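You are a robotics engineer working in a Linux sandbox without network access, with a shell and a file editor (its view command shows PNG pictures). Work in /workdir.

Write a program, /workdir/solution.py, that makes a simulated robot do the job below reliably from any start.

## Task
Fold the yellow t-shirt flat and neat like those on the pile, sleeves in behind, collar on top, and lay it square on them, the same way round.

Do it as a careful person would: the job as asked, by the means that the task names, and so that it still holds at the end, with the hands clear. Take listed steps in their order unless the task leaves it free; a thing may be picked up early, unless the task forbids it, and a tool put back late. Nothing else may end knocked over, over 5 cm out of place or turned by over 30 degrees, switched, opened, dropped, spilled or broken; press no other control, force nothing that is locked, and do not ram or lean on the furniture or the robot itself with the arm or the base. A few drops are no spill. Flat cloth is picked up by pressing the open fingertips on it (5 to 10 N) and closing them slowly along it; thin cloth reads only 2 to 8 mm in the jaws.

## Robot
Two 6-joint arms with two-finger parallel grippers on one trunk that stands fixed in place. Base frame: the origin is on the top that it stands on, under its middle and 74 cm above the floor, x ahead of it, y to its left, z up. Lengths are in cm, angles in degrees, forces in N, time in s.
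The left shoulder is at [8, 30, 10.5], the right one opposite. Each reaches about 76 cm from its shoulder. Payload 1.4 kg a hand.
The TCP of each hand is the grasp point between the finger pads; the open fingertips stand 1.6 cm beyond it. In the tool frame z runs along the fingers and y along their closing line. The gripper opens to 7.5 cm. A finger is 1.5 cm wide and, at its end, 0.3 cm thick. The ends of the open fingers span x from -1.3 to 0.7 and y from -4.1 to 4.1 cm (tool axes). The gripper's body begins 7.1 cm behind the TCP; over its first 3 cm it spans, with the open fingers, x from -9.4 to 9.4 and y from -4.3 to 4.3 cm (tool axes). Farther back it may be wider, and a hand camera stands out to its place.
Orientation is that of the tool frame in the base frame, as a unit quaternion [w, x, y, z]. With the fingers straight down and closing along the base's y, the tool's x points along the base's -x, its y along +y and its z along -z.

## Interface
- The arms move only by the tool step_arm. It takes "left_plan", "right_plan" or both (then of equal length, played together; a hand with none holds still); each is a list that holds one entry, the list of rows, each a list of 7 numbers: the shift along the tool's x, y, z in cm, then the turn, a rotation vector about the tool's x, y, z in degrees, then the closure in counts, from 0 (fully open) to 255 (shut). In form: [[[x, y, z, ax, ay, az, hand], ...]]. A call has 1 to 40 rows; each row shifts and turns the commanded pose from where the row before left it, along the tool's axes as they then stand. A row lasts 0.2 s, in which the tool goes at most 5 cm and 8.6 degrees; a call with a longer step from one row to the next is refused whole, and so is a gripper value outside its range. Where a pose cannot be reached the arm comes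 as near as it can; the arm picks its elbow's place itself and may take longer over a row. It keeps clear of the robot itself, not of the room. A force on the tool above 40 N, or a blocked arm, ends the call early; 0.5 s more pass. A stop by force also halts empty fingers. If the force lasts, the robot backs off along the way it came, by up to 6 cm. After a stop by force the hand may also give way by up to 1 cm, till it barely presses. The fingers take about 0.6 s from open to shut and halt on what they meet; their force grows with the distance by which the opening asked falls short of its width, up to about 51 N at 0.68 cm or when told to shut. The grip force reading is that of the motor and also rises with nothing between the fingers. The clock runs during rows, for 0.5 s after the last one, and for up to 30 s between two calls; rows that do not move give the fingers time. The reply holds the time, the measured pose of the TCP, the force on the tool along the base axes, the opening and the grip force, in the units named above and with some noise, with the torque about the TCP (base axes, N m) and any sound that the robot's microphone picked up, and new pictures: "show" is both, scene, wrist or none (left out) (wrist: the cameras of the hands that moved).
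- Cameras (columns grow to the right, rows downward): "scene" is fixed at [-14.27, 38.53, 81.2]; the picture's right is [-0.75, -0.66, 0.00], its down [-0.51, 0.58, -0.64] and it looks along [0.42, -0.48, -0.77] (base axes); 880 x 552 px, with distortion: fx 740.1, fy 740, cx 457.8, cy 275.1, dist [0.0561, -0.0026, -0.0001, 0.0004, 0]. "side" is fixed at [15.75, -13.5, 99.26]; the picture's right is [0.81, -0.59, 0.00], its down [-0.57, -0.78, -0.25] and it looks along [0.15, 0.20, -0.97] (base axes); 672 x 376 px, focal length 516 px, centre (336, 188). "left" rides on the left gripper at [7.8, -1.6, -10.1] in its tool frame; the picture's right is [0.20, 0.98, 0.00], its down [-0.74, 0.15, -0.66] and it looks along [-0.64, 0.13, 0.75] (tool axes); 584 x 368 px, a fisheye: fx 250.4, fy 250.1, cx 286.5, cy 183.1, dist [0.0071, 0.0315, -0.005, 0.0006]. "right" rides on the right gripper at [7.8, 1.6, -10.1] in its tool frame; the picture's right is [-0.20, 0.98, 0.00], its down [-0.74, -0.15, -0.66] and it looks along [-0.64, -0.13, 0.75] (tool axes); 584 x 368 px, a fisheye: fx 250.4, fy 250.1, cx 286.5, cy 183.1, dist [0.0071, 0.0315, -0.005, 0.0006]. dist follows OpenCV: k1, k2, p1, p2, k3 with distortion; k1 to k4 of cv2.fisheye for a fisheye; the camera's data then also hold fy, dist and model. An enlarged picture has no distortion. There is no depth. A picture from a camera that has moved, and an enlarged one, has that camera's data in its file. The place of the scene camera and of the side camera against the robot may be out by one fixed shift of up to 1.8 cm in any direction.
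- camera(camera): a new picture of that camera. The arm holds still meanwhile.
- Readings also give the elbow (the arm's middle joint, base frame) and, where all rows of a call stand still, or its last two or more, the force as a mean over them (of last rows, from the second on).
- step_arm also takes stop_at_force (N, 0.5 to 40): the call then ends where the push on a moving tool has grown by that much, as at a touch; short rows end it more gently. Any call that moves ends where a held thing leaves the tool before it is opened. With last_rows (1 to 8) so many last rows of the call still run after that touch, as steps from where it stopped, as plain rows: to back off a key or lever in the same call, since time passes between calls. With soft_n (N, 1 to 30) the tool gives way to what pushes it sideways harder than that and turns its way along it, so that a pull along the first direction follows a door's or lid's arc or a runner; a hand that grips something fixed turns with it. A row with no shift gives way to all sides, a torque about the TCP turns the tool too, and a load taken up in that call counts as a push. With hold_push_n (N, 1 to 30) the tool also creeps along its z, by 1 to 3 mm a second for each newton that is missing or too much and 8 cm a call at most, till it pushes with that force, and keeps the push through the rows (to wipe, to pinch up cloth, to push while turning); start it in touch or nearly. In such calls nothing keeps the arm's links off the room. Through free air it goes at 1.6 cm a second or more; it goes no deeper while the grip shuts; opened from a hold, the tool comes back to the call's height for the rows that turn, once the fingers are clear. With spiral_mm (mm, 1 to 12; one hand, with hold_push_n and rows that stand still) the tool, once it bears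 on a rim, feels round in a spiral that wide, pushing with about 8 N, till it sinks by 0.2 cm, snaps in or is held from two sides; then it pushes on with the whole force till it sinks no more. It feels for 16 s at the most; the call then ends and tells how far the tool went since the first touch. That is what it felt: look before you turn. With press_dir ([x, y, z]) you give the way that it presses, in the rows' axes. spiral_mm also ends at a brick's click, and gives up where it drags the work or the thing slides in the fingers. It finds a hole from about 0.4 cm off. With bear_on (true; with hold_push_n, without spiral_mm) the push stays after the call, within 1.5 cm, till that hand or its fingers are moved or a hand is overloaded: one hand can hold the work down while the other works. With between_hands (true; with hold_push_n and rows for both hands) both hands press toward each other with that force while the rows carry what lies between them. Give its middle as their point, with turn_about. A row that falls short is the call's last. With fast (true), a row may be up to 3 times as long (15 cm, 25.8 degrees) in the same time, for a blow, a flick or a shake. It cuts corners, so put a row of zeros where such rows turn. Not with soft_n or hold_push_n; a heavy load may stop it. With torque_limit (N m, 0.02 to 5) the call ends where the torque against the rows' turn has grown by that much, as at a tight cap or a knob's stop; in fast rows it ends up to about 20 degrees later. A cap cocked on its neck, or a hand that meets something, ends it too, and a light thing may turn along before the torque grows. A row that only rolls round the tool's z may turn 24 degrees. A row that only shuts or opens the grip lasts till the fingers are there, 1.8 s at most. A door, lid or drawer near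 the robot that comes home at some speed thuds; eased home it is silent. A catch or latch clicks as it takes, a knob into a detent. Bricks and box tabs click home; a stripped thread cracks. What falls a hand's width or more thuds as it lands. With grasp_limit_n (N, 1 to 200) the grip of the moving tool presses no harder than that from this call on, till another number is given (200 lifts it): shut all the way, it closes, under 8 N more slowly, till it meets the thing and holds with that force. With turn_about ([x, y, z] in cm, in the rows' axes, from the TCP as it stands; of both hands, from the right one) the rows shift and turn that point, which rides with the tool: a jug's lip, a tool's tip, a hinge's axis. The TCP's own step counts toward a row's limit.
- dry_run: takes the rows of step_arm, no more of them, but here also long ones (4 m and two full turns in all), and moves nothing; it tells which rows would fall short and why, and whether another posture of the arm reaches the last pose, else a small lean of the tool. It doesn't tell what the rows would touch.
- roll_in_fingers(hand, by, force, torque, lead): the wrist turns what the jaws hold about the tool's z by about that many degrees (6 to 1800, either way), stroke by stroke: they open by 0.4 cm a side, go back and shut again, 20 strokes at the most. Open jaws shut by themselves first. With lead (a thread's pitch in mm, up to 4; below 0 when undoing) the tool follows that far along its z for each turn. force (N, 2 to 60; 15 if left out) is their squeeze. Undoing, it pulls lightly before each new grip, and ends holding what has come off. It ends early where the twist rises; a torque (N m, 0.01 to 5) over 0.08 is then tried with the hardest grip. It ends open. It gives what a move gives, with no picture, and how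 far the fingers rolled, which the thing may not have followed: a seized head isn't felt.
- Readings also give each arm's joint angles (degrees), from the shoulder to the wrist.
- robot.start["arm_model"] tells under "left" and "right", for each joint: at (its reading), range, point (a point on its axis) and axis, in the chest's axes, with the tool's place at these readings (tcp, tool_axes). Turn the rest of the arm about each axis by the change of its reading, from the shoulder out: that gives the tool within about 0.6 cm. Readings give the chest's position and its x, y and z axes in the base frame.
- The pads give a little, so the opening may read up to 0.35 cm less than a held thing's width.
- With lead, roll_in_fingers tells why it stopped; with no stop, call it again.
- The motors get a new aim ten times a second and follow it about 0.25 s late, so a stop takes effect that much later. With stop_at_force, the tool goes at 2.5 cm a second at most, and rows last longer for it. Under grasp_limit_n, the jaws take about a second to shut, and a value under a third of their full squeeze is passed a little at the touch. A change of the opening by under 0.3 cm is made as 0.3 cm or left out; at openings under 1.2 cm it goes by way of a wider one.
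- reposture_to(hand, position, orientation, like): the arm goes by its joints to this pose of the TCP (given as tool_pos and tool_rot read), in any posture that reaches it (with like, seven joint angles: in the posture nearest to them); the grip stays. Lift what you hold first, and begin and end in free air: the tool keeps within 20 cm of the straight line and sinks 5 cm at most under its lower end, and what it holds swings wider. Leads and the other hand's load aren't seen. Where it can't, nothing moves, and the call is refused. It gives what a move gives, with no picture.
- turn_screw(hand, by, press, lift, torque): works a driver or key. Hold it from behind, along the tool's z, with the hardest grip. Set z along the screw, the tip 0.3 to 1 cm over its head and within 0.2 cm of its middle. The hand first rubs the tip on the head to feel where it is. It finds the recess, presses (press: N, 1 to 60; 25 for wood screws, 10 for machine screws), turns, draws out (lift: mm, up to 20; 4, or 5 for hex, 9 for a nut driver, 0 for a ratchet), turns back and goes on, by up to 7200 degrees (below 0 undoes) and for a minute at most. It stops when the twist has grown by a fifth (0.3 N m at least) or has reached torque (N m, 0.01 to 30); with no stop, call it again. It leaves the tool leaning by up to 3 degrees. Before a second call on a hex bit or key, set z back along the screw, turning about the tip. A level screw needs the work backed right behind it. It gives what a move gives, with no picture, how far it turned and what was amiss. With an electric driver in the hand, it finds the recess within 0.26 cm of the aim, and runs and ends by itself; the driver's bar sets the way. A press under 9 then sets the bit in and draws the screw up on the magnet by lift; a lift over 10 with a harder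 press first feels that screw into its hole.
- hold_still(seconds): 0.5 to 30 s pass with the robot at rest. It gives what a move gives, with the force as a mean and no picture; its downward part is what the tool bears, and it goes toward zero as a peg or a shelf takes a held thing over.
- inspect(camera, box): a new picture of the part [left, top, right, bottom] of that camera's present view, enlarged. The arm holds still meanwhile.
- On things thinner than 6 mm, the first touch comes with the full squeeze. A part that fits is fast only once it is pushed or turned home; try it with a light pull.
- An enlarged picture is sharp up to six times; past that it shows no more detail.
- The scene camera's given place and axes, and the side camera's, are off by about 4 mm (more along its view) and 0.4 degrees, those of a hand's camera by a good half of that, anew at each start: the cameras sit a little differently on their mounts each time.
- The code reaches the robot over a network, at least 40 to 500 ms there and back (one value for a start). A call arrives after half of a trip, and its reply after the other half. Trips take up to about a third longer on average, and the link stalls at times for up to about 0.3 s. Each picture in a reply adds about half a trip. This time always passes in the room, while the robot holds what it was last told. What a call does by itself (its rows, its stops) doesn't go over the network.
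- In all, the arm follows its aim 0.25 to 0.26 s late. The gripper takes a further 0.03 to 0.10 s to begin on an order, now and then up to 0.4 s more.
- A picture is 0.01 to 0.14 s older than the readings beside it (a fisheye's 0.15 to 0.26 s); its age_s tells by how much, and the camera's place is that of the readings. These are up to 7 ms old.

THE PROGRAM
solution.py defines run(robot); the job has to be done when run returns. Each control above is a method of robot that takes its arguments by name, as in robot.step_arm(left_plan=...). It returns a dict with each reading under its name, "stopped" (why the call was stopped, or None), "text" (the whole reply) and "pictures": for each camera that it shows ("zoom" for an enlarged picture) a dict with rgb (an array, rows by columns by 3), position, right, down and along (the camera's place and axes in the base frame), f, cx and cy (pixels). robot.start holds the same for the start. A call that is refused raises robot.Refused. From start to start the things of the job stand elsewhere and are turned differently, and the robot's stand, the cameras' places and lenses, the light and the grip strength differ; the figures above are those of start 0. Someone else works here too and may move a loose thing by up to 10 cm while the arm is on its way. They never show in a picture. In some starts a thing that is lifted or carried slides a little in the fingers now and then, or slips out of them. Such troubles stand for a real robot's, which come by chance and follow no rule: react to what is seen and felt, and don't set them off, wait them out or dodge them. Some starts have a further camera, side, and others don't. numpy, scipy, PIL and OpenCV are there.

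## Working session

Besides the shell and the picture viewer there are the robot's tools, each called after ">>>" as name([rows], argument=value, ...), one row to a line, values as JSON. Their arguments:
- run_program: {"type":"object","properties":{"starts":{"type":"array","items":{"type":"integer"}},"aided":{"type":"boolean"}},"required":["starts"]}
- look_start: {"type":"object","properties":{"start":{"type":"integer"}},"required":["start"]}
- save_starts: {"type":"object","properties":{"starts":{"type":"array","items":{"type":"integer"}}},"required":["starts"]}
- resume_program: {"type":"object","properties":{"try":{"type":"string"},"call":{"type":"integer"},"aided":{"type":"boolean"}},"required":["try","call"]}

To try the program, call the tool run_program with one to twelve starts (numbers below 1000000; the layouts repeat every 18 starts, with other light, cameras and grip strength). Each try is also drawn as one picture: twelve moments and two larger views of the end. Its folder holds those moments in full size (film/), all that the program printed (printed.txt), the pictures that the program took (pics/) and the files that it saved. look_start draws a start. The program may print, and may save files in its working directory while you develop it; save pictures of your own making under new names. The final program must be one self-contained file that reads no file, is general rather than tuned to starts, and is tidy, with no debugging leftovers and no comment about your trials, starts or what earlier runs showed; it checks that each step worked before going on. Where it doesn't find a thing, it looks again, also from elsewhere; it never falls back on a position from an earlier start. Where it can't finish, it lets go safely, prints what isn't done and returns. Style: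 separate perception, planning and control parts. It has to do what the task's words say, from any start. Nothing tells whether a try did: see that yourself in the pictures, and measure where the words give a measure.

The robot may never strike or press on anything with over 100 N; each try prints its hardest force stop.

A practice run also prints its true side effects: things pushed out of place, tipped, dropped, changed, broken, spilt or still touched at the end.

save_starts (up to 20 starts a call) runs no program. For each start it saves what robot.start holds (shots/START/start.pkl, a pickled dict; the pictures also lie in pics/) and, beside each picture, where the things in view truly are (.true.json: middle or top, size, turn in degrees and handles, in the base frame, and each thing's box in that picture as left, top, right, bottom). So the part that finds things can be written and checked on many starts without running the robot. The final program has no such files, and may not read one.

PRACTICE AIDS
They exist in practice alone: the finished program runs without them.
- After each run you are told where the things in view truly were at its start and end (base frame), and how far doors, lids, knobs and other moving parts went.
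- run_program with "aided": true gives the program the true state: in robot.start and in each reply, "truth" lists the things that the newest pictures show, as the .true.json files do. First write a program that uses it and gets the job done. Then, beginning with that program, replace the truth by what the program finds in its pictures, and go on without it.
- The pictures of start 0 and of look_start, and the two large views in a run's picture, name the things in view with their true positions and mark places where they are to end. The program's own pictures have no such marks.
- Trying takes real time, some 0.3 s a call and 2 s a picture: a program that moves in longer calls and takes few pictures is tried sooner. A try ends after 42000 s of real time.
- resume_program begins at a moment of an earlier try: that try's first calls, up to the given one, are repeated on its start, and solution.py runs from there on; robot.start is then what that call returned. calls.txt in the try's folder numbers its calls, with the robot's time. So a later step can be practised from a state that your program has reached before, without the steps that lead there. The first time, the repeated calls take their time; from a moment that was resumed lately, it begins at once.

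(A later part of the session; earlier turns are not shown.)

```bash
cd /workdir && sed -n 1,420p src/c_plan.py
```

```text
# ======================================================================================
# Planning
# ======================================================================================

REAR_LIMIT = -19.0
PACKET_LENGTH, PACKET_WIDTH = 22.0, 18.4  # The shirt is folded to this size; it grows a little as it is turned over.
SCOOP_DEPTH = 5.6
MOST_TURN = 90.0
MOST_CREASES = 7.0

# Stops of a hand that takes the packet between the pile and the arm's foot: how far past its last place, how far across from the
# pile's middle, its height, and the fingers' slant and tilt. Collar first into a tight gap, the packet has to lean on the pile.
UPRIGHT_PASSAGE = [(-np.inf, -17.0, 11.0, 5, 0), (-14, -15.5, 12.8, 0, 10), (-6, -13.8, 12.8, 0, 10), (3.5, -13.3, 12.6, 0, 10),
                   (1.5, -12.5, 12.3, 0, 0), (1.5, -8.5, 11.8, -20, 0), (0.5, -3.5, 10.4, -35, 0)]
LEANING_PASSAGE = [(-np.inf, -17.0, 9.2, 10, 0), (-8.5, -15.0, 9.6, 5, 8), (-6, -12.0, 11.0, -5, 10), (-4, -8.5, 12.3, -20, 10),
                   (-2, -4.5, 12.7, -30, 10), (3, -4.5, 12.7, -30, 15), (2, -2.5, 10.0, -35, 15), (1, 1.0, 8.0, -50, 15)]


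@dataclass(frozen=True)
class Aim:
    """A hand's goal: fingertip place, turn about the vertical, lean of the fingers toward x and y, and opening."""
    pos: np.ndarray
    yaw: float = 0.0
    lean: tuple = (0.0, 0.0)
    gap: float = 0.0

    @staticmethod
    def of(vector):
        return Aim(vector[:3], vector[3], tuple(vector[4:6]), vector[6])

    def vector(self):
        return np.r_[self.pos, self.yaw, self.lean, self.gap]

    def to(self, pos=None, **changes):
        return replace(self, pos=np.array(self.pos if pos is None else pos, float), **changes)

    def raised(self, by, **changes):
        return self.to(self.pos + by * UP, **changes)

    def carried(self, pivot, place, turn):
        """The shut hand, moved along with a point of the table plane to a new place and turned about it."""
        return Aim(place + at_height(turned(self.pos[:2] - pivot, turn), 0.0), self.yaw + turn, tuple(turned(self.lean, turn)))


@dataclass(frozen=True)
class Leg:
    """A stretch of motion to these aims; with swing it goes round the arms' feet instead of straight."""
    aims: dict
    speed: float = 45.0
    seconds: float = 0.2
    swing: bool = False


@dataclass(frozen=True)
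class Grasp:
    """A pinch on the cloth: its middle, the direction of the closing line, and the opening to begin with."""
    point: np.ndarray
    closing: float
    gap: float


def leaning(lean):
    lean = np.radians(lean)
    axis = np.stack([lean[..., 1], -lean[..., 0], 0 * lean[..., 0]], -1)
    return Rotation.from_rotvec(axis.reshape(-1, 3)).as_matrix().reshape(axis.shape + (3,))


def orientation(yaws, leans):
    return leaning(leans) @ Rotation.from_rotvec(yaws[:, None] * UP, degrees=True).as_matrix() @ FINGERS_DOWN


def orient(chain, aims, tilts=np.arange(0.0, 150.0, 1.5)):
    """Tool orientations for aim vectors, tilted outward as far as the arm's reach demands; the tilt is inf if none will do."""
    rots = leaning(unit(aims[:, :2] - chain.foot)[:, None] * tilts[:, None]) @ orientation(aims[:, 3], aims[:, 4:6])[:, None]
    slack = chain.slack(aims[:, None, :3], rots)
    best, rows = np.argmax(np.minimum(slack, 4.0) - 0.06 * tilts, axis=1), np.arange(len(aims))
    return rots[rows, best], np.where(slack[rows, best] > 1, tilts[best], np.inf)


def aim_at(chain, pos, rot, gap):
    """The aim with this fingertip place and tool orientation."""
    lean = unit(rot[:2, 2]) * np.degrees(np.arccos(np.clip(-rot[2, 2], -1, 1)))
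    yaw = angle_of((leaning(lean).T @ rot @ FINGERS_DOWN)[:2, 0])
    return Aim(pos, chain.bearing(pos) + wrapped(yaw - chain.bearing(pos)), tuple(lean), gap)


def between(chain, start, end, shares, swing):
    """Aim vectors at these shares of the way, which runs straight or, with swing, round the arm's foot."""
    aims = start + shares[:, None] * (end - start)
    if swing:
        ends = np.array([start[:2], end[:2]])
        radius = np.interp(shares, (0, 1), length(ends - chain.foot))
        aims[:, :2] = chain.foot + radius[:, None] * heading(np.interp(shares, (0, 1), chain.bearing(ends)))
    return aims


def nearer_hand(place):
    return "left" if place[1] > 0 else "right"


def off_the_foot(chain, place, radius):
    """The place, moved forward if need be to lie this far from the arm's foot."""
    least = chain.foot[0] + np.sqrt(max(radius ** 2 - (place[1] - chain.foot[1]) ** 2, 0))
    return np.array([least, *place[1:]]) if length(place[:2] - chain.foot) < radius else place


class Site:
    """The table top, the part of it where the fingers can work, and the lane between its side edge and the pile.

    reach is how far ahead the arms may go: out over the front edge, unless the top is so deep that it may end at a wall.
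    flanks is how far they may go sideways: the one that works on the pile keeps over the top, where there is surely no wall."""

    def __init__(self, edges, pile=None):
        self.pile, (self.front, right, left), self.flanks = pile, edges, dict.fromkeys(HANDS, np.inf)
        if pile:
            hand, across = nearer_hand(pile.middle()), pile.place(pile.rim())[:, 1]
            right, left = min(right, across.min() - 8), max(left, across.max() + 8)  # The pile hides what lies just behind it.
            self.flanks[hand] = max(SIDE[hand] * right, SIDE[hand] * left) + 0.8
        x, y = GRID[..., 0], GRID[..., 1]
        self.table = (x < self.front) & (y > right) & (y < left)
        self.taken = pile.outside(GRID) < 3.0 if pile else np.zeros_like(self.table)
        stand = (length(GRID[..., None, :] - POSTS[:, :2]) < POSTS[:, 3] + 6.5).any(-1)
        self.free = grown(self.table & ~stand & ~self.taken, -0.75)
        others = y[self.taken & (x > PLATE_X[1])]
        self.lane = np.max(np.r_[others[others < 0] + 3, right, -32]), np.min(np.r_[others[others > 0] - 3, left, 32])
        self.reach = self.front + 12 if self.front < 52.4 else self.front - 3
        self.centre = np.array([min(self.front, 48.0) - 16, self.middle(46)])

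    def middle(self, span):
        """The y nearest to straight ahead at which something this wide fits into the lane."""
        low, high = self.lane[0] + span / 2, self.lane[1] - span / 2
        return np.clip(0, low, high) if low < high else (low + high) / 2

    def open_side(self):
        """The sign of y, in the pile's frame, on its side toward the middle of the table."""
        return 1 if self.pile.local(self.centre)[1] > 0 else -1

    def fold_shift(self):
        """The y, in a face-down shirt's frame, midway between its side folds. It allows for the collar's sag as the shirt is turned over."""
        return -0.6 * self.open_side()

    def has_room(self, packet):
        """Whether a packet can lie so, clear of pile and stand and with at most its corners beyond the table's edge."""
        rim = packet.place(packet.rim())
        return (self.pile.outside(rim).min() > 0.5 and rim[:, 0].max() < self.front + 4.5 and plate_gap(rim).min() > -0.8
                and (length(rim[:, None] - POSTS[:, :2]) > POSTS[:, 3] - 1.8).all() and packet.outside(POSTS).min() > 0)


class Postures:
    """Picks turns and leans of the hands that the arms can take without meeting the stand or each other."""

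    def __init__(self, chains, site):
        self.chains, self.site = chains, site
        self.ease = dict.fromkeys(HANDS, 0.0)

    def _judge(self, hand, aims, tilts, tight=False):
        """The cost of each aim vector (inf where it cannot be taken) and the arm's balls there; tight spares no room to the robot."""
        chain = self.chains[hand]
        rots, tilt = orient(chain, aims, tilts)
        balls = chain.balls(aims[:, :3], rots, aims[:, 6] if tight else FULL_GAP)
        inside = (balls[..., 0] - chain.radii > REAR_LIMIT) & (balls[..., 0] + chain.radii < self.site.reach)
        ground = 0.5 + (PILE_HEIGHT + 0.5) * on_grid(self.site.taken, np.nan_to_num(balls))
        inside[:, FINGER_BALLS:] &= (balls[..., 2] - chain.radii > ground)[:, FINGER_BALLS:]
        room, roll = chain.clearance(balls), abs(aims[:, 3] - chain.bearing(aims))
        overreach = (SIDE[hand] * balls[..., 1] + chain.radii - self.site.flanks[hand]).max(-1, initial=0.0)
        cost = 0.3 * tilt + 6 * np.maximum(4 - room, 0) + 0.5 * np.maximum(roll - 95, 0) + 12 * overreach
        return np.where((room > (0.0 if tight else 1.5)) & (roll < 150) & inside.all(-1), cost, np.inf), balls

    def _gap(self, left, right):
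        radii = self.chains["left"].radii
        return (length(left[..., :, None, :] - right[..., None, :, :]) - radii - radii[:, None]).min((-2, -1))

    def strains(self, hand, aims, exact=False, tight=False):
        """The cost of each of these aims; with exact, no tilt for the sake of reach is allowed."""
        return self._judge(hand, np.array([aim.vector() for aim in aims]), np.arange(0.0, 1 if exact else 61, 3), tight)[0]

    def strain(self, hand, aims, exact=False):
        return self.strains(hand, aims, exact).max()

    def facing(self, hand, place, yaw):
        """This yaw, give or take full turns, as the wrist takes it at that place."""
        bearing = self.chains[hand].bearing(place)
        return bearing + wrapped(yaw - bearing)

    def pressing(self, hand, aim):
        """The aim, so far under the surface that the soft arm presses on it with a few newtons."""
        return aim.raised(self.ease[hand] - min(0.35 + (length(aim.pos[:2] - self.chains[hand].foot) / 35) ** 2, 2.0))

    def splayed(self, aims, twists=(0,)):
        """The cost and the aims of two hands, leant toward each other and twisted just so far that their bodies keep clear."""
        line, options = unit(aims["left"].pos - aims["right"].pos)[:2], {}
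        lean, twist = grid_of(np.arange(-12, 43, 3), twists).T
        for hand, aim in aims.items():
            rows = np.tile(aim.vector(), (len(lean), 1))
            rows[:, 3:6] += np.c_[twist, -SIDE[hand] * lean[:, None] * line]
            options[hand] = self._shortlist(hand, rows, 0.15 * abs(lean) + 0.003 * lean ** 2 + 0.5 * abs(twist), np.arange(0.0, 50, 3))
        cost, best = self._cheapest(options, 2.5)
        return cost, best or aims

    def _ways(self, hand, start, end):
        """The best few ways by one stop between two aim vectors: their costs, stops, and the arm's balls along them."""
        chain, shares, stops, detours = self.chains[hand], np.arange(1, 7) / 6, [], []
        for travelled, rolled, wider in itertools.product((0.5, 0.15, 0.85), (0.5, 0.0, 1.0), (0, 5, -5, 10, -10)):
            stop = between(chain, start, end, np.array([travelled]), True)[0]
            stop[:2] += wider * unit(stop[:2] - chain.foot)
            stop[2] = max(stop[2], min(max(start[2], end[2]), 13.0))
            stop[3:6] = start[3:6] + rolled * (end - start)[3:6]
            stops.append(stop)
            detours.append(abs(wider) + 10 * abs(travelled - 0.5) + 10 * abs(rolled - 0.5))
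        aims = np.array([[between(chain, start, stop, shares, True), between(chain, stop, end, shares, True)] for stop in stops])
        strain, balls = self._judge(hand, aims.reshape(-1, len(start)), np.arange(0.0, 120, 6))
        cost = np.minimum(strain, 150).reshape(len(stops), -1).sum(1) / 3 + detours
        order = np.argsort(cost)[:14]
        return cost[order], np.array(stops)[order], balls.reshape(len(stops), -1, *balls.shape[1:])[order]

    def route(self, starts, ends):
        """Two legs through free air from the aims of both hands to the new aims of one or both; slow where they end near an arm's foot."""
        costs, stops, balls = zip(*(self._ways(hand, starts[hand].vector(), ends.get(hand, starts[hand]).vector()) for hand in HANDS))
        crowding = np.nan_to_num(np.maximum(2.5 - self._gap(balls[0][:, None], balls[1]), 0)).sum(-1)
        picks = np.unravel_index(np.argmin(costs[0][:, None] + costs[1] + 20 * crowding), crowding.shape)
        middle = {hand: Aim.of(rows[i]) for hand, rows, i in zip(HANDS, stops, picks) if hand in ends}
        speed = 25 if any(length(aim.pos[:2] - self.chains[hand].foot) < 18 for hand, aim in ends.items()) else 60
        return [Leg(middle, 60, swing=True), Leg(ends, speed, swing=True)]

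    def _shortlist(self, hand, aims, cost, tilts):
        strain, balls = self._judge(hand, aims, tilts)
        cost = cost + strain
        order = np.argsort(cost)[:min(150, np.isfinite(cost).sum())]
        return aims[order], cost[order], balls[order]

    def _cheapest(self, options, room=2.2):
        """The total cost and the aims of the best options that keep clear of each other; (inf, None) if there are none."""
        if any(len(cost) == 0 for _, cost, _ in options.values()):
            return np.inf, None
        picks = dict.fromkeys(options, 0)
        if len(options) == 2:
            (_, left_cost, left), (_, right_cost, right) = (options[hand] for hand in HANDS)
            best = np.inf
            for i in range(len(left)):
                if left_cost[i] + right_cost[0] >= best:
                    break
                clear = np.flatnonzero(self._gap(left[i], right) > room)
                if len(clear) and left_cost[i] + right_cost[clear[0]] < best:
                    best, picks = left_cost[i] + right_cost[clear[0]], {"left": i, "right": clear[0]}
            if best == np.inf:
                return np.inf, None
        return (sum(options[hand][1][i] for hand, i in picks.items()),
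                {hand: Aim.of(options[hand][0][i]) for hand, i in picks.items()})

    def for_pinch(self, grasps, turn=0.0, twist_cost=1.0):
        """Aims with both fingertips level on the table, leaving the wrists room to turn the cloth afterwards."""
        options = {}
        for hand, grasp in grasps.items():
            twist, lean = grid_of(np.arange(-180, 180, 10), np.arange(-45, 61, 7.5)).T
            yaw = self.facing(hand, grasp.point, grasp.closing - 90 + twist)
            aims = np.tile(Aim(at_height(grasp.point, 0.0), gap=grasp.gap).vector(), (len(yaw), 1))
            aims[:, 3], aims[:, 4:6] = yaw, heading(yaw) * lean[:, None]
            tips = np.array([grasp.point + side * (grasp.gap / 2 + 0.3) * heading(yaw + 90) for side in (1, -1)])
            cost = twist_cost * abs(wrapped(twist, 180)) + 0.3 * abs(lean) + 0.015 * lean ** 2 + sum(60 * ~on_grid(self.site.table, tip) for tip in tips)
            cost = np.where((on_grid(self.site.taken, tips) | (plate_gap(tips) < 2.0)).any(0), np.inf, cost)
            cost = cost + 0.1 * abs(yaw + turn + 20 * SIDE[hand])
            options[hand] = self._shortlist(hand, aims, cost, np.zeros(1))
        return self._cheapest(options, 5.0)

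    def share(self, grasps):
        """Gives one or two grasps to the hands that take them best. Returns their aims, or None."""
        results = []
        for hands in (HANDS, HANDS[::-1]):
            given = dict(zip(hands, grasps))
            turn = wrapped(90 - angle_of(given["left"].point - given["right"].point)) if len(given) == 2 else 0.0
            cost, aims = self.for_pinch(given, turn) if abs(turn) < 115 else (np.inf, None)
            results.append((cost + 0.5 * abs(turn) - 0.3 * sum(SIDE[h] * g.point[1] for h, g in given.items()), aims))
        return min(results, key=lambda result: result[0])[1]

    def near(self, wishes):
        """The free aims nearest to these; a place too near the stand is moved forward."""
        for forward in range(0, 12, 2):
            options = {}
            for hand, wish in wishes.items():
                change = grid_of(np.arange(-135, 136, 15), *2 * [np.arange(-30, 31, 15)])
                aims = np.tile(wish.vector(), (len(change), 1))
                aims[:, :3] = off_the_foot(self.chains[hand], wish.pos, 11.0 if wish.pos[2] < 5 else 14.0) + [forward, 0, 0]
                aims[:, 3:6] += change
                cost = abs(change[:, 0]) + 1.2 * length(change[:, 1:])
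                options[hand] = self._shortlist(hand, aims, cost, np.arange(0.0, 150.0, 6.0))
            aims = self._cheapest(options)[1]
            if aims:
                return aims
        return wishes

    def abreast(self, span, spare, yaws, x, z):
        """Both hands at this x and z, so far apart across the table, and with so much to spare in the lane."""
        middle = self.site.middle(span + spare)
        return self.near({hand: Aim(np.array([x, middle + SIDE[hand] * span / 2, z]), yaws[hand]) for hand in HANDS})

    def resting(self, views):
        """Aims beside the work at which the arms hide little of it from the fixed cameras.

        There may be a wall beside the table, so a hand swings out beyond it only as far as one of them stands."""
        work = at_height(self.site.centre + grid_of(np.arange(-16, 17, 2), np.arange(-26, 27, 2)), 0.0)
        radius, bearing = grid_of((28, 18, 35), (26, 45, 60, 75, 90)).T
        choices, shown, costs = [], [], []
        for hand, chain in self.chains.items():
            side = SIDE[hand]
            places = at_height(chain.foot + radius[:, None] * heading(side * bearing), 14.0)
            roomy = on_grid(self.site.table, places + [0, side * 10, 0]) | (side * places[:, 1] < max(side * view.pos[1] for view in views) - 6)
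            choices.append([Aim(place, yaw, gap=4.5) for place, yaw in zip(places, side * (bearing - 36.0))])
            strain, balls = self._judge(hand, np.array([aim.vector() for aim in choices[-1]]), np.arange(0.0, 61, 3))
            shown.append(np.array([[sampled(unblocked(view, np.c_[arm, chain.radii]), view.project(work)) > 0.99 for view in views] for arm in balls]))
            costs.append(length(places - places[0]) * np.where(roomy & (strain < np.inf), 0.0015, 1.0))
        merit = (shown[0][:, None] & shown[1]).any(2).mean(-1) - costs[0][:, None] - costs[1]
        return {hand: aims[i] for hand, aims, i in zip(HANDS, choices, np.unravel_index(np.argmax(merit), merit.shape))}

    def lookout(self, cameras, slab):
        """The aim from which the nearer hand's camera (a view in the tool's frame) best shows this slab from above."""
        hand = nearer_hand(slab.middle())
        camera = cameras[hand]
        poses = grid_of(self.chains[hand].bearing(slab.middle()) + np.arange(-105, 106, 15), *2 * [np.arange(-45, 46, 15)])
        rots = orientation(poses[:, 0], poses[:, 1:])
        offsets = grid_of(*2 * [np.arange(-12, 13, 4)])
        tips = at_height(slab.middle() + offsets[:, None], 45.0) - rots @ camera.pos
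        rim = at_height(slab.place(FOLDED.middle + 1.4 * (FOLDED.points[::4] - FOLDED.middle)), PILE_HEIGHT + 1)
        shown = sampled(camera.clear, camera.project((rim - tips[..., None, :]) @ rots).reshape(len(offsets), -1, 2))
        cost = 150 * (1 - shown.reshape(tips.shape[:2] + (-1,)).mean(-1)) + length(offsets)[:, None]
        offset, pose = np.unravel_index(np.argsort(cost, axis=None)[:8000], cost.shape)
        aims = np.c_[tips[offset, pose], poses[pose], np.zeros(len(pose))]
        return self._cheapest({hand: self._shortlist(hand, aims, cost[offset, pose], np.zeros(1))})[1] or self.near({hand: Aim.of(aims[0])})

    def close_look(self, slab, rim_height):
        """An aim low over a folded shirt, where errors of the arm's readings shift its camera and its fingertips alike."""
        hand, side = nearer_hand(self.site.pile.middle()), self.site.open_side()
        place = slab.middle() + 4.0 * heading(self.site.pile.angle + 90 * side)
        yaw = self.facing(hand, place, self.site.pile.angle - 90 * side)
        return self.near({hand: Aim(at_height(place, rim_height + 6.4), yaw, tuple(-10 * heading(yaw)))})


def edge_grasp(point, inward, depth):
    """A pinch across the rim, with the inner finger this far on the cloth."""
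    gap = min(depth + 2.0, FULL_GAP)
    return Grasp(point + (depth - gap / 2) * inward, angle_of(inward), gap)


def usable_corners(outline, site):
    index, angle, inward = outline.corners()
    index = index[on_grid(site.free, outline.rim[index] + 1.5 * inward[index])]
    return outline.rim[index], inward[index], angle[index]


def corner_grasps(outline, site, released, depth, chance):
    """Choices of one or two pinches on an unrecognised shirt, best first, given where the hands last let go of it.

    What hung lowest lies farthest from there, and is mostly a true corner of the shirt. chance gives numbers that vary the choice."""
    points, inward, angle = usable_corners(outline, site)
    merit = chance(len(points)) - 0.04 * angle
    picks = []
    if len(points) and len(released) == 2:
        height = abs((points - released[0]) @ turned(unit(released[0] - released[1]), 90))
        apex = np.argmax(height + merit)
        ends = [np.argmax(merit - length(points - place)) for place in released]
        ends.sort(key=lambda i: 4 * chance() - length(points[i] - points[apex]))
        picks = [[apex, end] for end in ends if height[apex] > 9 and length(points[apex] - points[end]) > 22]
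        merit += height
    elif len(points) and len(released) == 1:
        far = np.argmax(length(points - released[0]) + merit)
        near = np.argmax(length(points - points[far]) + merit)
        picks = [[far, near]] if length(points[far] - points[near]) > 38 else []
        merit += length(points - released[0])
    else:
        merit += 0.3 * np.minimum(points[:, 0], 24)
        depth += 1.0
    choices = [[edge_grasp(points[i], inward[i], depth) for i in pick] for pick in picks + list(np.argsort(-merit)[:, None])]
    cells = GRID[grown(outline.mask, -1.5) & site.free]
    if len(cells):
        choices.append([Grasp(cells[np.argmin(length(cells - site.centre))], 90.0, FULL_GAP)])
    return choices


def fold_line(side):
    """The shoulder end and the hem end of a side fold, in the pattern."""
    return np.array([[2.8, side * 9.5], [SHIRT_LENGTH, side * 10.6]])


def open_fold_line(outline, match, site, trims):
    """Both ends of a side fold's line on the table, moved outward by that side's trims, if the shirt lies open around them; else None."""
    best, line = 0.0, None
    for side in (1, -1):
        landmarks = np.array([NECK, HEM]) * [1, side]
        shifts = [local_shift(outline, match, length(OPEN.points - mark) < 8, 1.6) for mark in landmarks]
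        ends = match.place(fold_line(side) + shifts + np.outer(side * trims[side] - site.fold_shift(), [0, 1]))
        gaps, nearest = cKDTree(outline.rim).query(ends)
        ends = outline.rim[nearest]
        fits = [match.fit[length(OPEN.points - mark) < 8].mean() for mark in landmarks]
        merit = min(fits) + match.fit[side * OPEN.points[:, 1] > FOLDED_WIDTH / 2].mean()
        if min(fits) > 0.45 and gaps.max() < 1.0 and merit > 1.2 and ends[:, 0].mean() > best and on_grid(site.free, ends).all():
            best, line = ends[:, 0].mean(), ends
    return line


def line_grasps(ends, hem_inset):
    """Pinches that gather the cloth into a ridge along the line from a point of the shoulder to one of the hem."""
    along = unit(ends[1] - ends[0])
    return [Grasp(end + inset * along, angle_of(along) + 90, 4.2) for end, inset in zip(ends, (2.2, -hem_inset))]


def side_grasps(outline, match, site, depth):
    """Choices of pinches at the top and the bottom of one side of a recognised shirt, best first."""
    places, inward = match.place(OPEN.points), -turned(OPEN.normals, match.angle)
    seam = OPEN.points[:, 0] < SHIRT_LENGTH - 0.1
    lying = (ndimage.uniform_filter1d(match.fit, 3, mode="wrap") > 0.55) & seam & (abs(OPEN.points[:, 1]) > NECK[1])
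    points, inward, local = places[lying], inward[lying], OPEN.points[lying]
    doubt = np.zeros(len(points))
    tips, tip_inward, _ = usable_corners(outline, site)
    if len(tips):
        gap, nearest = OPEN.tree.query(match.local(tips))
        points, inward = np.r_[points, tips], np.r_[inward, tip_inward]
        local, doubt = np.r_[local, OPEN.points[nearest]], np.r_[doubt, np.where(gap < 5, gap, np.inf)]
    doubt += np.where(on_grid(site.free, points + inward), 0.4 * np.maximum(24 - points[:, 0], 0), np.inf)
    choices = []
    for side in (1, -1) if len(points) else ():
```

```bash
cd /workdir && sed -n 420,740p src/c_plan.py
```

```text
    for side in (1, -1) if len(points) else ():
        wanted = np.array([fold_line(side)[0], [SHIRT_LENGTH - 1.5, side * HEM[1]]])
        cost = length((local - wanted[:, None]) * [[[1.4, 0.7]], [[1.0, 1.0]]]) + doubt
        top, bottom = cost.argmin(1)
        if cost[0, top] < 23 and cost[1, bottom] < 14:
            choices.append((cost[0, top] + cost[1, bottom], [edge_grasp(points[i], inward[i], depth) for i in (top, bottom)]))
    return [grasps for _, grasps in sorted(choices, key=lambda choice: choice[0])]


def shoulder_grasps(outline, match, site, depth):
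    """Pinches on the rim nearest to where the far shoulder and hem corner belong, whether or not they lie flat."""
    free = np.flatnonzero(on_grid(site.free, outline.rim - outline.normals) & outline.sure)
    wanted = match.place(np.array([(6.0, 16.0), HEM]) * [1, far_side(match)])
    picks = free[length(outline.rim[free] - wanted[:, None]).argmin(1)] if len(free) else []
    return [[edge_grasp(outline.rim[i], -outline.normals[i], depth) for i in picks]] if len(picks) else []


def sleeve_grasps(outline, match, site, depth):
    """Choices of one pinch, the nearest to a sleeve's tip first. Hanging from there brings front and back into line again."""
    points, inward, _ = usable_corners(outline, site)
    return [[edge_grasp(points[i], inward[i], depth)] for i in np.argsort(length(abs(match.local(points)) - SLEEVE_TIP))]


def far_side(frame):
    """The sign of y, in a shirt's frame, on the side away from the robot."""
    return 1 if wrapped(frame.angle) < 0 else -1


def plan_fetch(postures, outline, pile):
    """A pinch on a shirt that lies on or beside the pile, or None."""
    depth, beside = depth_of(outline.mask), pile.outside(GRID)
    cost = np.where((depth > 1) & (abs(beside) > 2) & postures.site.table, 0.1 * length(GRID - postures.site.centre) - np.minimum(depth, 5), np.inf)
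    while cost.min() < np.inf:
        cell = np.unravel_index(np.argmin(cost), cost.shape)
        point = at_height(GRID[cell], (PILE_HEIGHT + 0.5) * (beside[cell] < 0))
        options = [(hand, Aim(point, postures.facing(hand, point, pile.angle + quarter), gap=6.0)) for hand in HANDS for quarter in (0, 90, 180, 270)
                   if (pile.outside(point[:2] + np.outer([3, -3], heading(pile.angle + quarter + 90))) * np.sign(beside[cell])).min() > 1]
        strains = [postures.strain(hand, [aim], exact=True) for hand, aim in options]
        if min(strains, default=np.inf) < np.inf:
            return dict([options[np.argmin(strains)]])
        cost[length(GRID - point[:2]) < 4] = np.inf
    return None


def plan_shove(postures, packet, goal):
    """A hand's aims before and after it slides the packet toward a goal by pressing on it; or None.

    The fingers press where the friction under the shirt has its line of action, so that the cloth keeps its shape."""
    depth, middle = -packet.outside(GRID), packet.middle()
    cells, inner = GRID[depth > 0], GRID[depth > min(8.0, depth.max() - 0.5)]
    turn = np.clip(wrapped(goal.angle - packet.angle), -MOST_TURN, MOST_TURN)
    moved = Frame(goal.middle(), turn)
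    slip = unit(moved.place(cells - middle) - cells)
    pull, moment = slip.mean(0), (turned(cells - middle, 90) * slip).sum(1).mean()
    point = inner[np.argmin(length(inner - middle - turned(pull, -90) * moment / (pull @ pull + 0.1)))]
    start, end = at_height(point, 0.6), at_height(moved.place(point - middle), 0.6)
    options = [(hand, Aim(start, yaw, gap=FULL_GAP), Aim(end, yaw + 1.08 * turn, gap=FULL_GAP))
               for hand in HANDS for yaw in postures.chains[hand].bearing(start) + np.arange(-105, 106, 15)]
    costs = [postures.strain(hand, aims, exact=True) + 0.3 * length(start[:2] - postures.chains[hand].foot)
             + 0.1 * abs(wrapped(aims[0].yaw - packet.angle, 180)) for hand, *aims in options]
    hand, *aims = options[np.argmin(costs)]
    return [{hand: aim} for aim in aims] if min(costs) < np.inf else None


def plan_slide(postures, frame, goal, lead):
    """Both hands' aims before and after they slide the shirt at full length from one frame to another; or None.

    They press so far from its middle line, on the side that goes ahead, since cloth can be pulled but not pushed."""
    middle = np.array([SHIRT_LENGTH / 2, 0])
    side = np.sign(frame.local(goal.place(middle))[1])
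    for reach in (13.5, 11.5, 9.5):
        spots = {hand: middle + [-far_side(frame) * SIDE[hand] * reach, side * lead] for hand in HANDS}
        costs, aims = zip(*(postures.splayed({hand: Aim(at_height(where.place(spot), 0.6), wrapped(where.angle + 90, 180), gap=FULL_GAP)
                                              for hand, spot in spots.items()}) for where in (frame, goal)))
        if max(costs) < 15:
            return aims
    return None


@dataclass
class Flip:
    """How both hands take an edge of the shirt and lay it over.

    ends are the hands' last places in the shirt's frame, way is their direction on the table,
    and still marks the part of the rim that stays lying."""
    aims: dict
    ends: dict
    way: np.ndarray
    height: float
    slant: float
    still: np.ndarray

    def drag(self):
        """How far the inner fingers draw the shirt along as they close."""
        return -0.42 * np.mean([aim.gap for aim in self.aims.values()]) * self.way

    def course(self, postures, frame):
        """The cost and the stops of the hands' arcs over a shirt that lies in this frame.

        In the last two they open and brush on over the edge, so that it lies down flat."""
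        runs = {hand: frame.place(self.ends[hand]) - aim.pos[:2] for hand, aim in self.aims.items()}
        costs, stops = zip(*(postures.splayed({
            hand: Aim(at_height(aim.pos[:2] + share * runs[hand] + beyond * self.way, self.height + rise * min(length(runs[hand]), 21.0)),
                      aim.yaw, tuple(aim.lean - leant * self.slant * self.way), 2.5 * (beyond > 0))
            for hand, aim in self.aims.items()}, range(-24, 25, 12))
            for share, beyond, rise, leant in ((0.25, 0, 0.29, 0), (0.57, 0, 0.36, 0.2), (0.83, 0, 0.23, 0.6), (1, 0, 0, 1), (1, 1, 0.01, 0.8), (1, 6, 0, 0))))
        return sum(costs), stops


def near_fold(match, site):
    """How far from its middle line a face-down shirt's near side should be folded."""
    return PACKET_WIDTH / 2 - far_side(match) * site.fold_shift()


def near_side_faults(outline, match, site):
    """How much too far out the near fold lies at the collar and at the hem, and its worst fault as a multiple of what is allowed."""
    ends, bulge = folded_edge(outline, match, -far_side(match))
    top, bottom = errors = ends - near_fold(match, site)
    log("NOTE near", *ends.round(1), bulge.round(1))  # dev
    return errors, max(abs(top) / 1.5, abs(bottom) / 2.0, abs(top - bottom) / 2.5, bulge / 1.3)


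def far_side_flaw(match):
    """How much of the rim that should lie open is out of place, as a multiple of what is allowed."""
    return (1 - match.fit[far_side(match) * OPEN.points[:, 1] > -6].mean()) / 0.25


def place_for_side_flip(match, site):
    """Where the shirt has to lie for the fingers to find room on the table at its far sleeve; None if they do as it is."""
    side, limit = far_side(match), min(site.front - 1.3, site.reach - 6.5, 48.7)
    tip = np.array(SLEEVE_TIP) * [1, side]
    if match.place(tip)[0] < limit:
        return None
    angle = -side * 86.0
    return Frame(np.array([limit - 1.2 - turned(tip, angle)[0], site.middle(40) - 2 * side - turned(OPEN.middle, angle)[1]]), angle)


def side_flip_grasps(outline, match):
    """Pinches across the tip of the far sleeve and the far side seam, at the hem."""
    side = far_side(match)
    inward, local = -side * heading(match.angle + 90), match.local(outline.rim) * [1, side]
    unfit = 50 * (outline.normals @ inward > -0.5)
    corner = local[np.argmax(local @ [0.6, 0.8])]
    tip, seam = (outline.rim[np.argmin(length(local - wanted) + unfit)] for wanted in ((SLEEVE_TIP[0], 30.0), corner - (2.0, 0.0)))
    return [Grasp(tip + 1.3 * inward, angle_of(inward), 4.6), edge_grasp(seam, inward, 3.0)]


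def plan_side_flip(postures, outline, match):
    """The flip of the far side about a line that runs parallel to the near fold, or None."""
    side, aims = far_side(match), postures.share(side_flip_grasps(outline, match))
    if aims is None:
        return None
    ends, near = {}, folded_edge(outline, match, -side)[0]
    for hand, aim in aims.items():
        x, y = match.local(aim.pos) * [1, side]
        fold = PACKET_WIDTH - np.interp(x, (0, SHIRT_LENGTH), near) + 0.5 * (near[0] - near_fold(match, postures.site))
        ends[hand] = x, side * (2 * fold - y + aim.gap / 2)
    slant = np.clip(3 * (match.place(list(ends.values()))[:, 0].min() - 10), 0, 25)
    return Flip(aims, ends, -side * heading(match.angle + 90), 1.6, slant, side * match.local(outline.rim)[:, 1] < 6)


def plan_hem_flip(postures, outline, strip):
    """The flip of a strip's hem onto its shoulders, or None where the two arms have no room for it.

    The hem is laid a little to the side to which the shoulders will sag as the packet is turned over."""
    side, way, depth = far_side(strip), -heading(strip.angle), 3.2
    across = {hand: -SIDE[hand] * (strip.width / 2 - 2.6) for hand in HANDS}
    grasps = {hand: edge_grasp(strip.place([strip.length + strip.skew * y / strip.width, y]), way, depth) for hand, y in across.items()}
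    cost, aims = postures.splayed({hand: Aim(at_height(grasp.point, 0.0), wrapped(strip.angle + side * 90), gap=grasp.gap)
                                   for hand, grasp in grasps.items()})
    ends = {hand: (2 * PACKET_LENGTH - strip.length + depth + 1.8, y + 1.5 * postures.site.fold_shift()) for hand, y in across.items()}
    flip = Flip(aims, ends, way, 2.5, 0.0, strip.local(outline.rim)[:, 0] < 26)
    return flip if cost < 25 and flip.course(postures, Frame(strip.origin + flip.drag(), strip.angle))[0] < 135 else None


def place_for_hem_flip(postures, outline, strip):
    """Where the strip has to lie for that flip, or None."""
    sign = -far_side(strip)
    for dx, dy, turn in sorted(itertools.product((0, -2, 2), (0, -2, 2, 4, 6, 8), (0, -6, 8)), key=lambda d: length(np.array(d) * [1, 1, 0.3])):
        goal = strip.moved([29 + dx, sign * (dy - 4)], sign * (112 + turn))
        if not postures.site.taken[goal.outside(GRID) < -1].any() and plan_hem_flip(postures, outline, goal):
            return goal
    return None


@dataclass
class Turnover:
    """How a hand takes the face-down packet beside the pile by its outer side and turns it over onto the pile like a page.

    way is the direction of that turn (the sign of y in the pile's frame) and roll tells which finger goes under the packet.
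    The fingers point ahead by slant and toward its folded end by skew, and it lies by offset farther that way than the pile."""
    postures: Postures
    pile: Slab
    hand: str
    way: int
    roll: int
    slant: float
    skew: float
    offset: float

    def _aim(self, slab, x, y, z, slant, gap=0.0, tilt=0.0):
        """An aim at x along and y across from a slab's middle, with the fingers slanting ahead and tilted along it."""
        along, ahead = at_height(heading(slab.angle + np.array([0, 90 * self.way])), 0.0)
        (upright, forward), (square, aside) = heading(slant), heading(self.skew + tilt)
        fingers = aside * along + square * (forward * ahead - upright * UP)
        closing = self.roll * (upright * ahead + forward * UP)
        return aim_at(self.postures.chains[self.hand], at_height(slab.middle(), z) + x * along + y * ahead,
                      np.stack([np.cross(closing, fingers), closing, fingers], -1), gap)

    def _eased(self, stops, aheads=(0,), tilts=(0,), tight=False):
        """The mean cost and the aims of stops about the pile's middle, each moved ahead, steepened or tilted as the arm needs."""
        changes, costs, aims = grid_of([0], aheads, [0], np.arange(-20, 61, 5), [0], tilts), [], []
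        for stop in stops:
            options = [self._aim(self.pile, *option) for option in np.pad(stop, (0, 6 - len(stop))) + changes]
            cost = self.postures.strains(self.hand, options, stop[2] < 8, tight) + abs(changes) @ [0, 12.0 if tight else 3.0, 0, 0.15, 0, 1.0]
            costs.append(cost.min())
            aims.append(options[np.argmin(cost)])
        return np.mean(costs), aims

    def _passes_foot(self):
        """Whether the arm's foot leaves the packet no room to stand beside the pile."""
        site = self.postures.site
        return not site.has_room(replace(site.pile, origin=site.pile.place([0, self.way * -14.3]), width=7.0))

    def _rise(self, x, y, end):
        """The cost and the aims with which the hand stands the packet up, draws it along the pile's side and leans it over the edge.

        Its lower edge trails, so the hand goes over the mark and comes back."""
        pile, first, slide, on = self.postures.site.pile, (x, y + 3, 6.0, 22), end - x, np.sign(end - x)
        if not self._passes_foot():
            over = np.clip(0.3 * slide, -2, 2)
            return self._eased([first, (x, -17.0, 9.2, 10), (end + over, -16.5, 9.4, 10, 0, np.clip(slide, -10, 10)),
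                                (end + over / 2, -13.0, 11.2, -5), (end + over / 2, -8.5, 11.6, -20), (end, -3.5, 10.4, -35)], range(5), (0, -10, 10))
        passage = LEANING_PASSAGE if on < 0 and plate_gap(pile.place(pile.rim())).min() < 5 else UPRIGHT_PASSAGE
        stops = [(end + on * max(over, -abs(slide)), *stop, 0, on * tilt) for over, *stop, tilt in passage]
        return self._eased([first, *stops], np.arange(0, 4.5, 0.75), (0, 10 * on), tight=True)

    def berth(self, packet):
        """Where the packet has to lie."""
        gap = min(1.8 + 0.1 * abs(self.offset) + 0.15 * abs(wrapped(self.pile.angle - self.postures.site.pile.angle)), 2.8)
        apart = (self.pile.width + packet.width) / 2 + gap
        return packet.moved(self.pile.place([self.pile.length / 2 + self.offset, -self.way * apart]), self.pile.angle)

    def scoop(self, packet, deeper=0.0):
        """The aims with a fingertip on the table beside the packet, with that finger under it, and with the hand shut."""
        def aim(depth, z, gap):
            ahead, up = gap / 2 * heading(self.slant)
            x = (1.5 + 0.25 * (depth - SCOOP_DEPTH)) * np.tan(np.radians(self.skew)) + packet.length / 2 - 11.7
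            return self._aim(packet, x, depth + ahead - packet.width / 2, z + up, self.slant, gap)

        return [aim(-2.5, 0.0, FULL_GAP), aim(SCOOP_DEPTH + deeper, 0.0, FULL_GAP), aim(SCOOP_DEPTH + deeper, 2.0, 0.0)]

    def arc(self, packet, aside=0.0, up=0.0):
        """The cost and the aims with which the hand stands the packet up beside the pile, lays it over, and leaves.

        The packet is to land by aside (along the pile's y) from where it would otherwise; the fingers stay higher by up."""
        x, y = self.pile.local(self.scoop(packet)[-1].pos) * [1, self.way] - [self.pile.length / 2, 0]
        end = np.array([x + self.pile.length / 2 - self.pile.local(packet.middle())[0],
                        packet.width / 2 - SCOOP_DEPTH + self.way * aside + (1.2 if self._passes_foot() else -0.6)])
        off = np.array([-np.tan(np.radians(self.skew)), 1.0])
        lay = [(*end - [0, 3], 7.8 + up, -50), (*end, 6.1 + up, -60)]
        leave = [(*end + 1.5 * off, 6.7 + up, -60, 3.0), (*end + 9 * off, 6.9 + up, -60, 3.0), (*end + 9 * off, 13.0, -30, 3.0)]
        costs, aims = zip(self._rise(x, y, end[0]), self._eased(lay + leave, tilts=(0, -10, 10)))
        return max(costs), aims[0], aims[1][:len(lay)], aims[1][len(lay):]

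    def cost(self, packet):
        berth = self.berth(packet)
        strain = self.postures.strain(self.hand, self.scoop(berth), exact=True) if self.postures.site.has_room(berth) else np.inf
        return 0.4 * strain + 45 - self.slant + 0.3 * abs(self.skew) + 4 * abs(self.offset)


def plan_turnover(postures, along, turn):
    """The best turnover of a packet of the pile's size, or None. It aims as if the pile lay shifted along itself and turned by so much."""
    pile = postures.site.pile
    pile = pile.moved(pile.middle() + along * heading(pile.angle), pile.angle + turn)
    plans = [Turnover(postures, pile, nearer_hand(pile.middle()), -postures.site.open_side(), *choice)
             for choice in itertools.product((1, -1), (45, 40, 35, 30), range(-40, 41, 10), np.arange(-24, 25, 1.5))]
    costs = np.array([plan.cost(pile) for plan in plans])
    best = np.argsort(costs)[:40]
    costs = costs[best] + [3 * plans[i].arc(plans[i].berth(pile))[0] for i in best]
    return plans[best[np.argmin(costs)]] if costs.min() < np.inf else None


def plan_strokes(postures, laid, creases, earlier):
    """Aims with which the fingertips brush across the shirt on the pile, toward the side by which it was held and its corner there.

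    Each round is lower than the earlier ones, and so more likely to drag the shirt: there are no more than the creases call for."""
    pile, way = postures.site.pile, -postures.site.open_side()
    hand, held, z = nearer_hand(pile.middle()), way * pile.local(GRID)[..., 1] > -1, max(7.1 - 0.33 * earlier, 6.1)
    smooth = area_of(creases & held) < 1.5 + 1.75 * earlier and abs(laid.skew) < 2
    if earlier > 4 or earlier and smooth or area_of(creases & ~held) > 1.5 * MOST_CREASES:
        return []
    yaw = postures.facing(hand, pile.middle(), pile.angle + 90 * way)
    return [postures.near({hand: Aim(at_height(pile.place([x, way * y]), height), yaw, gap=4.5)})
            for start, end in ((5.5, 5.5), (12.5, 12.5), (16.0, 21.0))
            for x, y, height in ((start, 0, 12.5), (start, 0, z + 0.4), (end, 12, z), (end, 12, 12.5))]


def laid_flaw(plan, outline, creases, laid, pile):
    """The worst fault of the shirt on the pile, as a multiple of what is allowed."""
    collar, middle = pile.local(laid.place([[0, laid.collar], [laid.length / 2, 0]]))[:, 1]
    faults = [*pile.edge_errors(outline.rim), laid.length - pile.length, laid.width - pile.width, uncovered(plan, outline), laid.skew,
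              laid.collar, collar - middle, collar_slip(plan, outline, laid), laid.overhang, 1 - laid.fill,
              wrapped(laid.angle - pile.angle), area_of(creases)]
    return (np.abs(faults) / (10 * [2.5] + [2.0, 1.5, 0.11, 9.0, MOST_CREASES])).max() if print_area(outline, laid) > 8 else np.inf


def plan_carry(postures, packet, goal):
    """The placing nearest to the goal to which a hand can slide the packet straight, and its aims for that (None if there is none)."""
    turn = wrapped(goal.angle - packet.angle)
    for shift in sorted(grid_of(*2 * [np.arange(-30, 31, 3)]), key=length):
        way = [packet.moved(packet.middle() + share * (goal.middle() + shift - packet.middle()),
                            packet.angle + share * np.clip(turn, -MOST_TURN, MOST_TURN)) for share in np.linspace(1, 0.2, 7)]
        stages = length(shift) >= min(abs(turn) // 30 * 3, 9) and all(map(postures.site.has_room, way)) and plan_shove(postures, packet, way[0])
        if stages:
            return way[0], stages
    return goal, plan_shove(postures, packet, goal)
```

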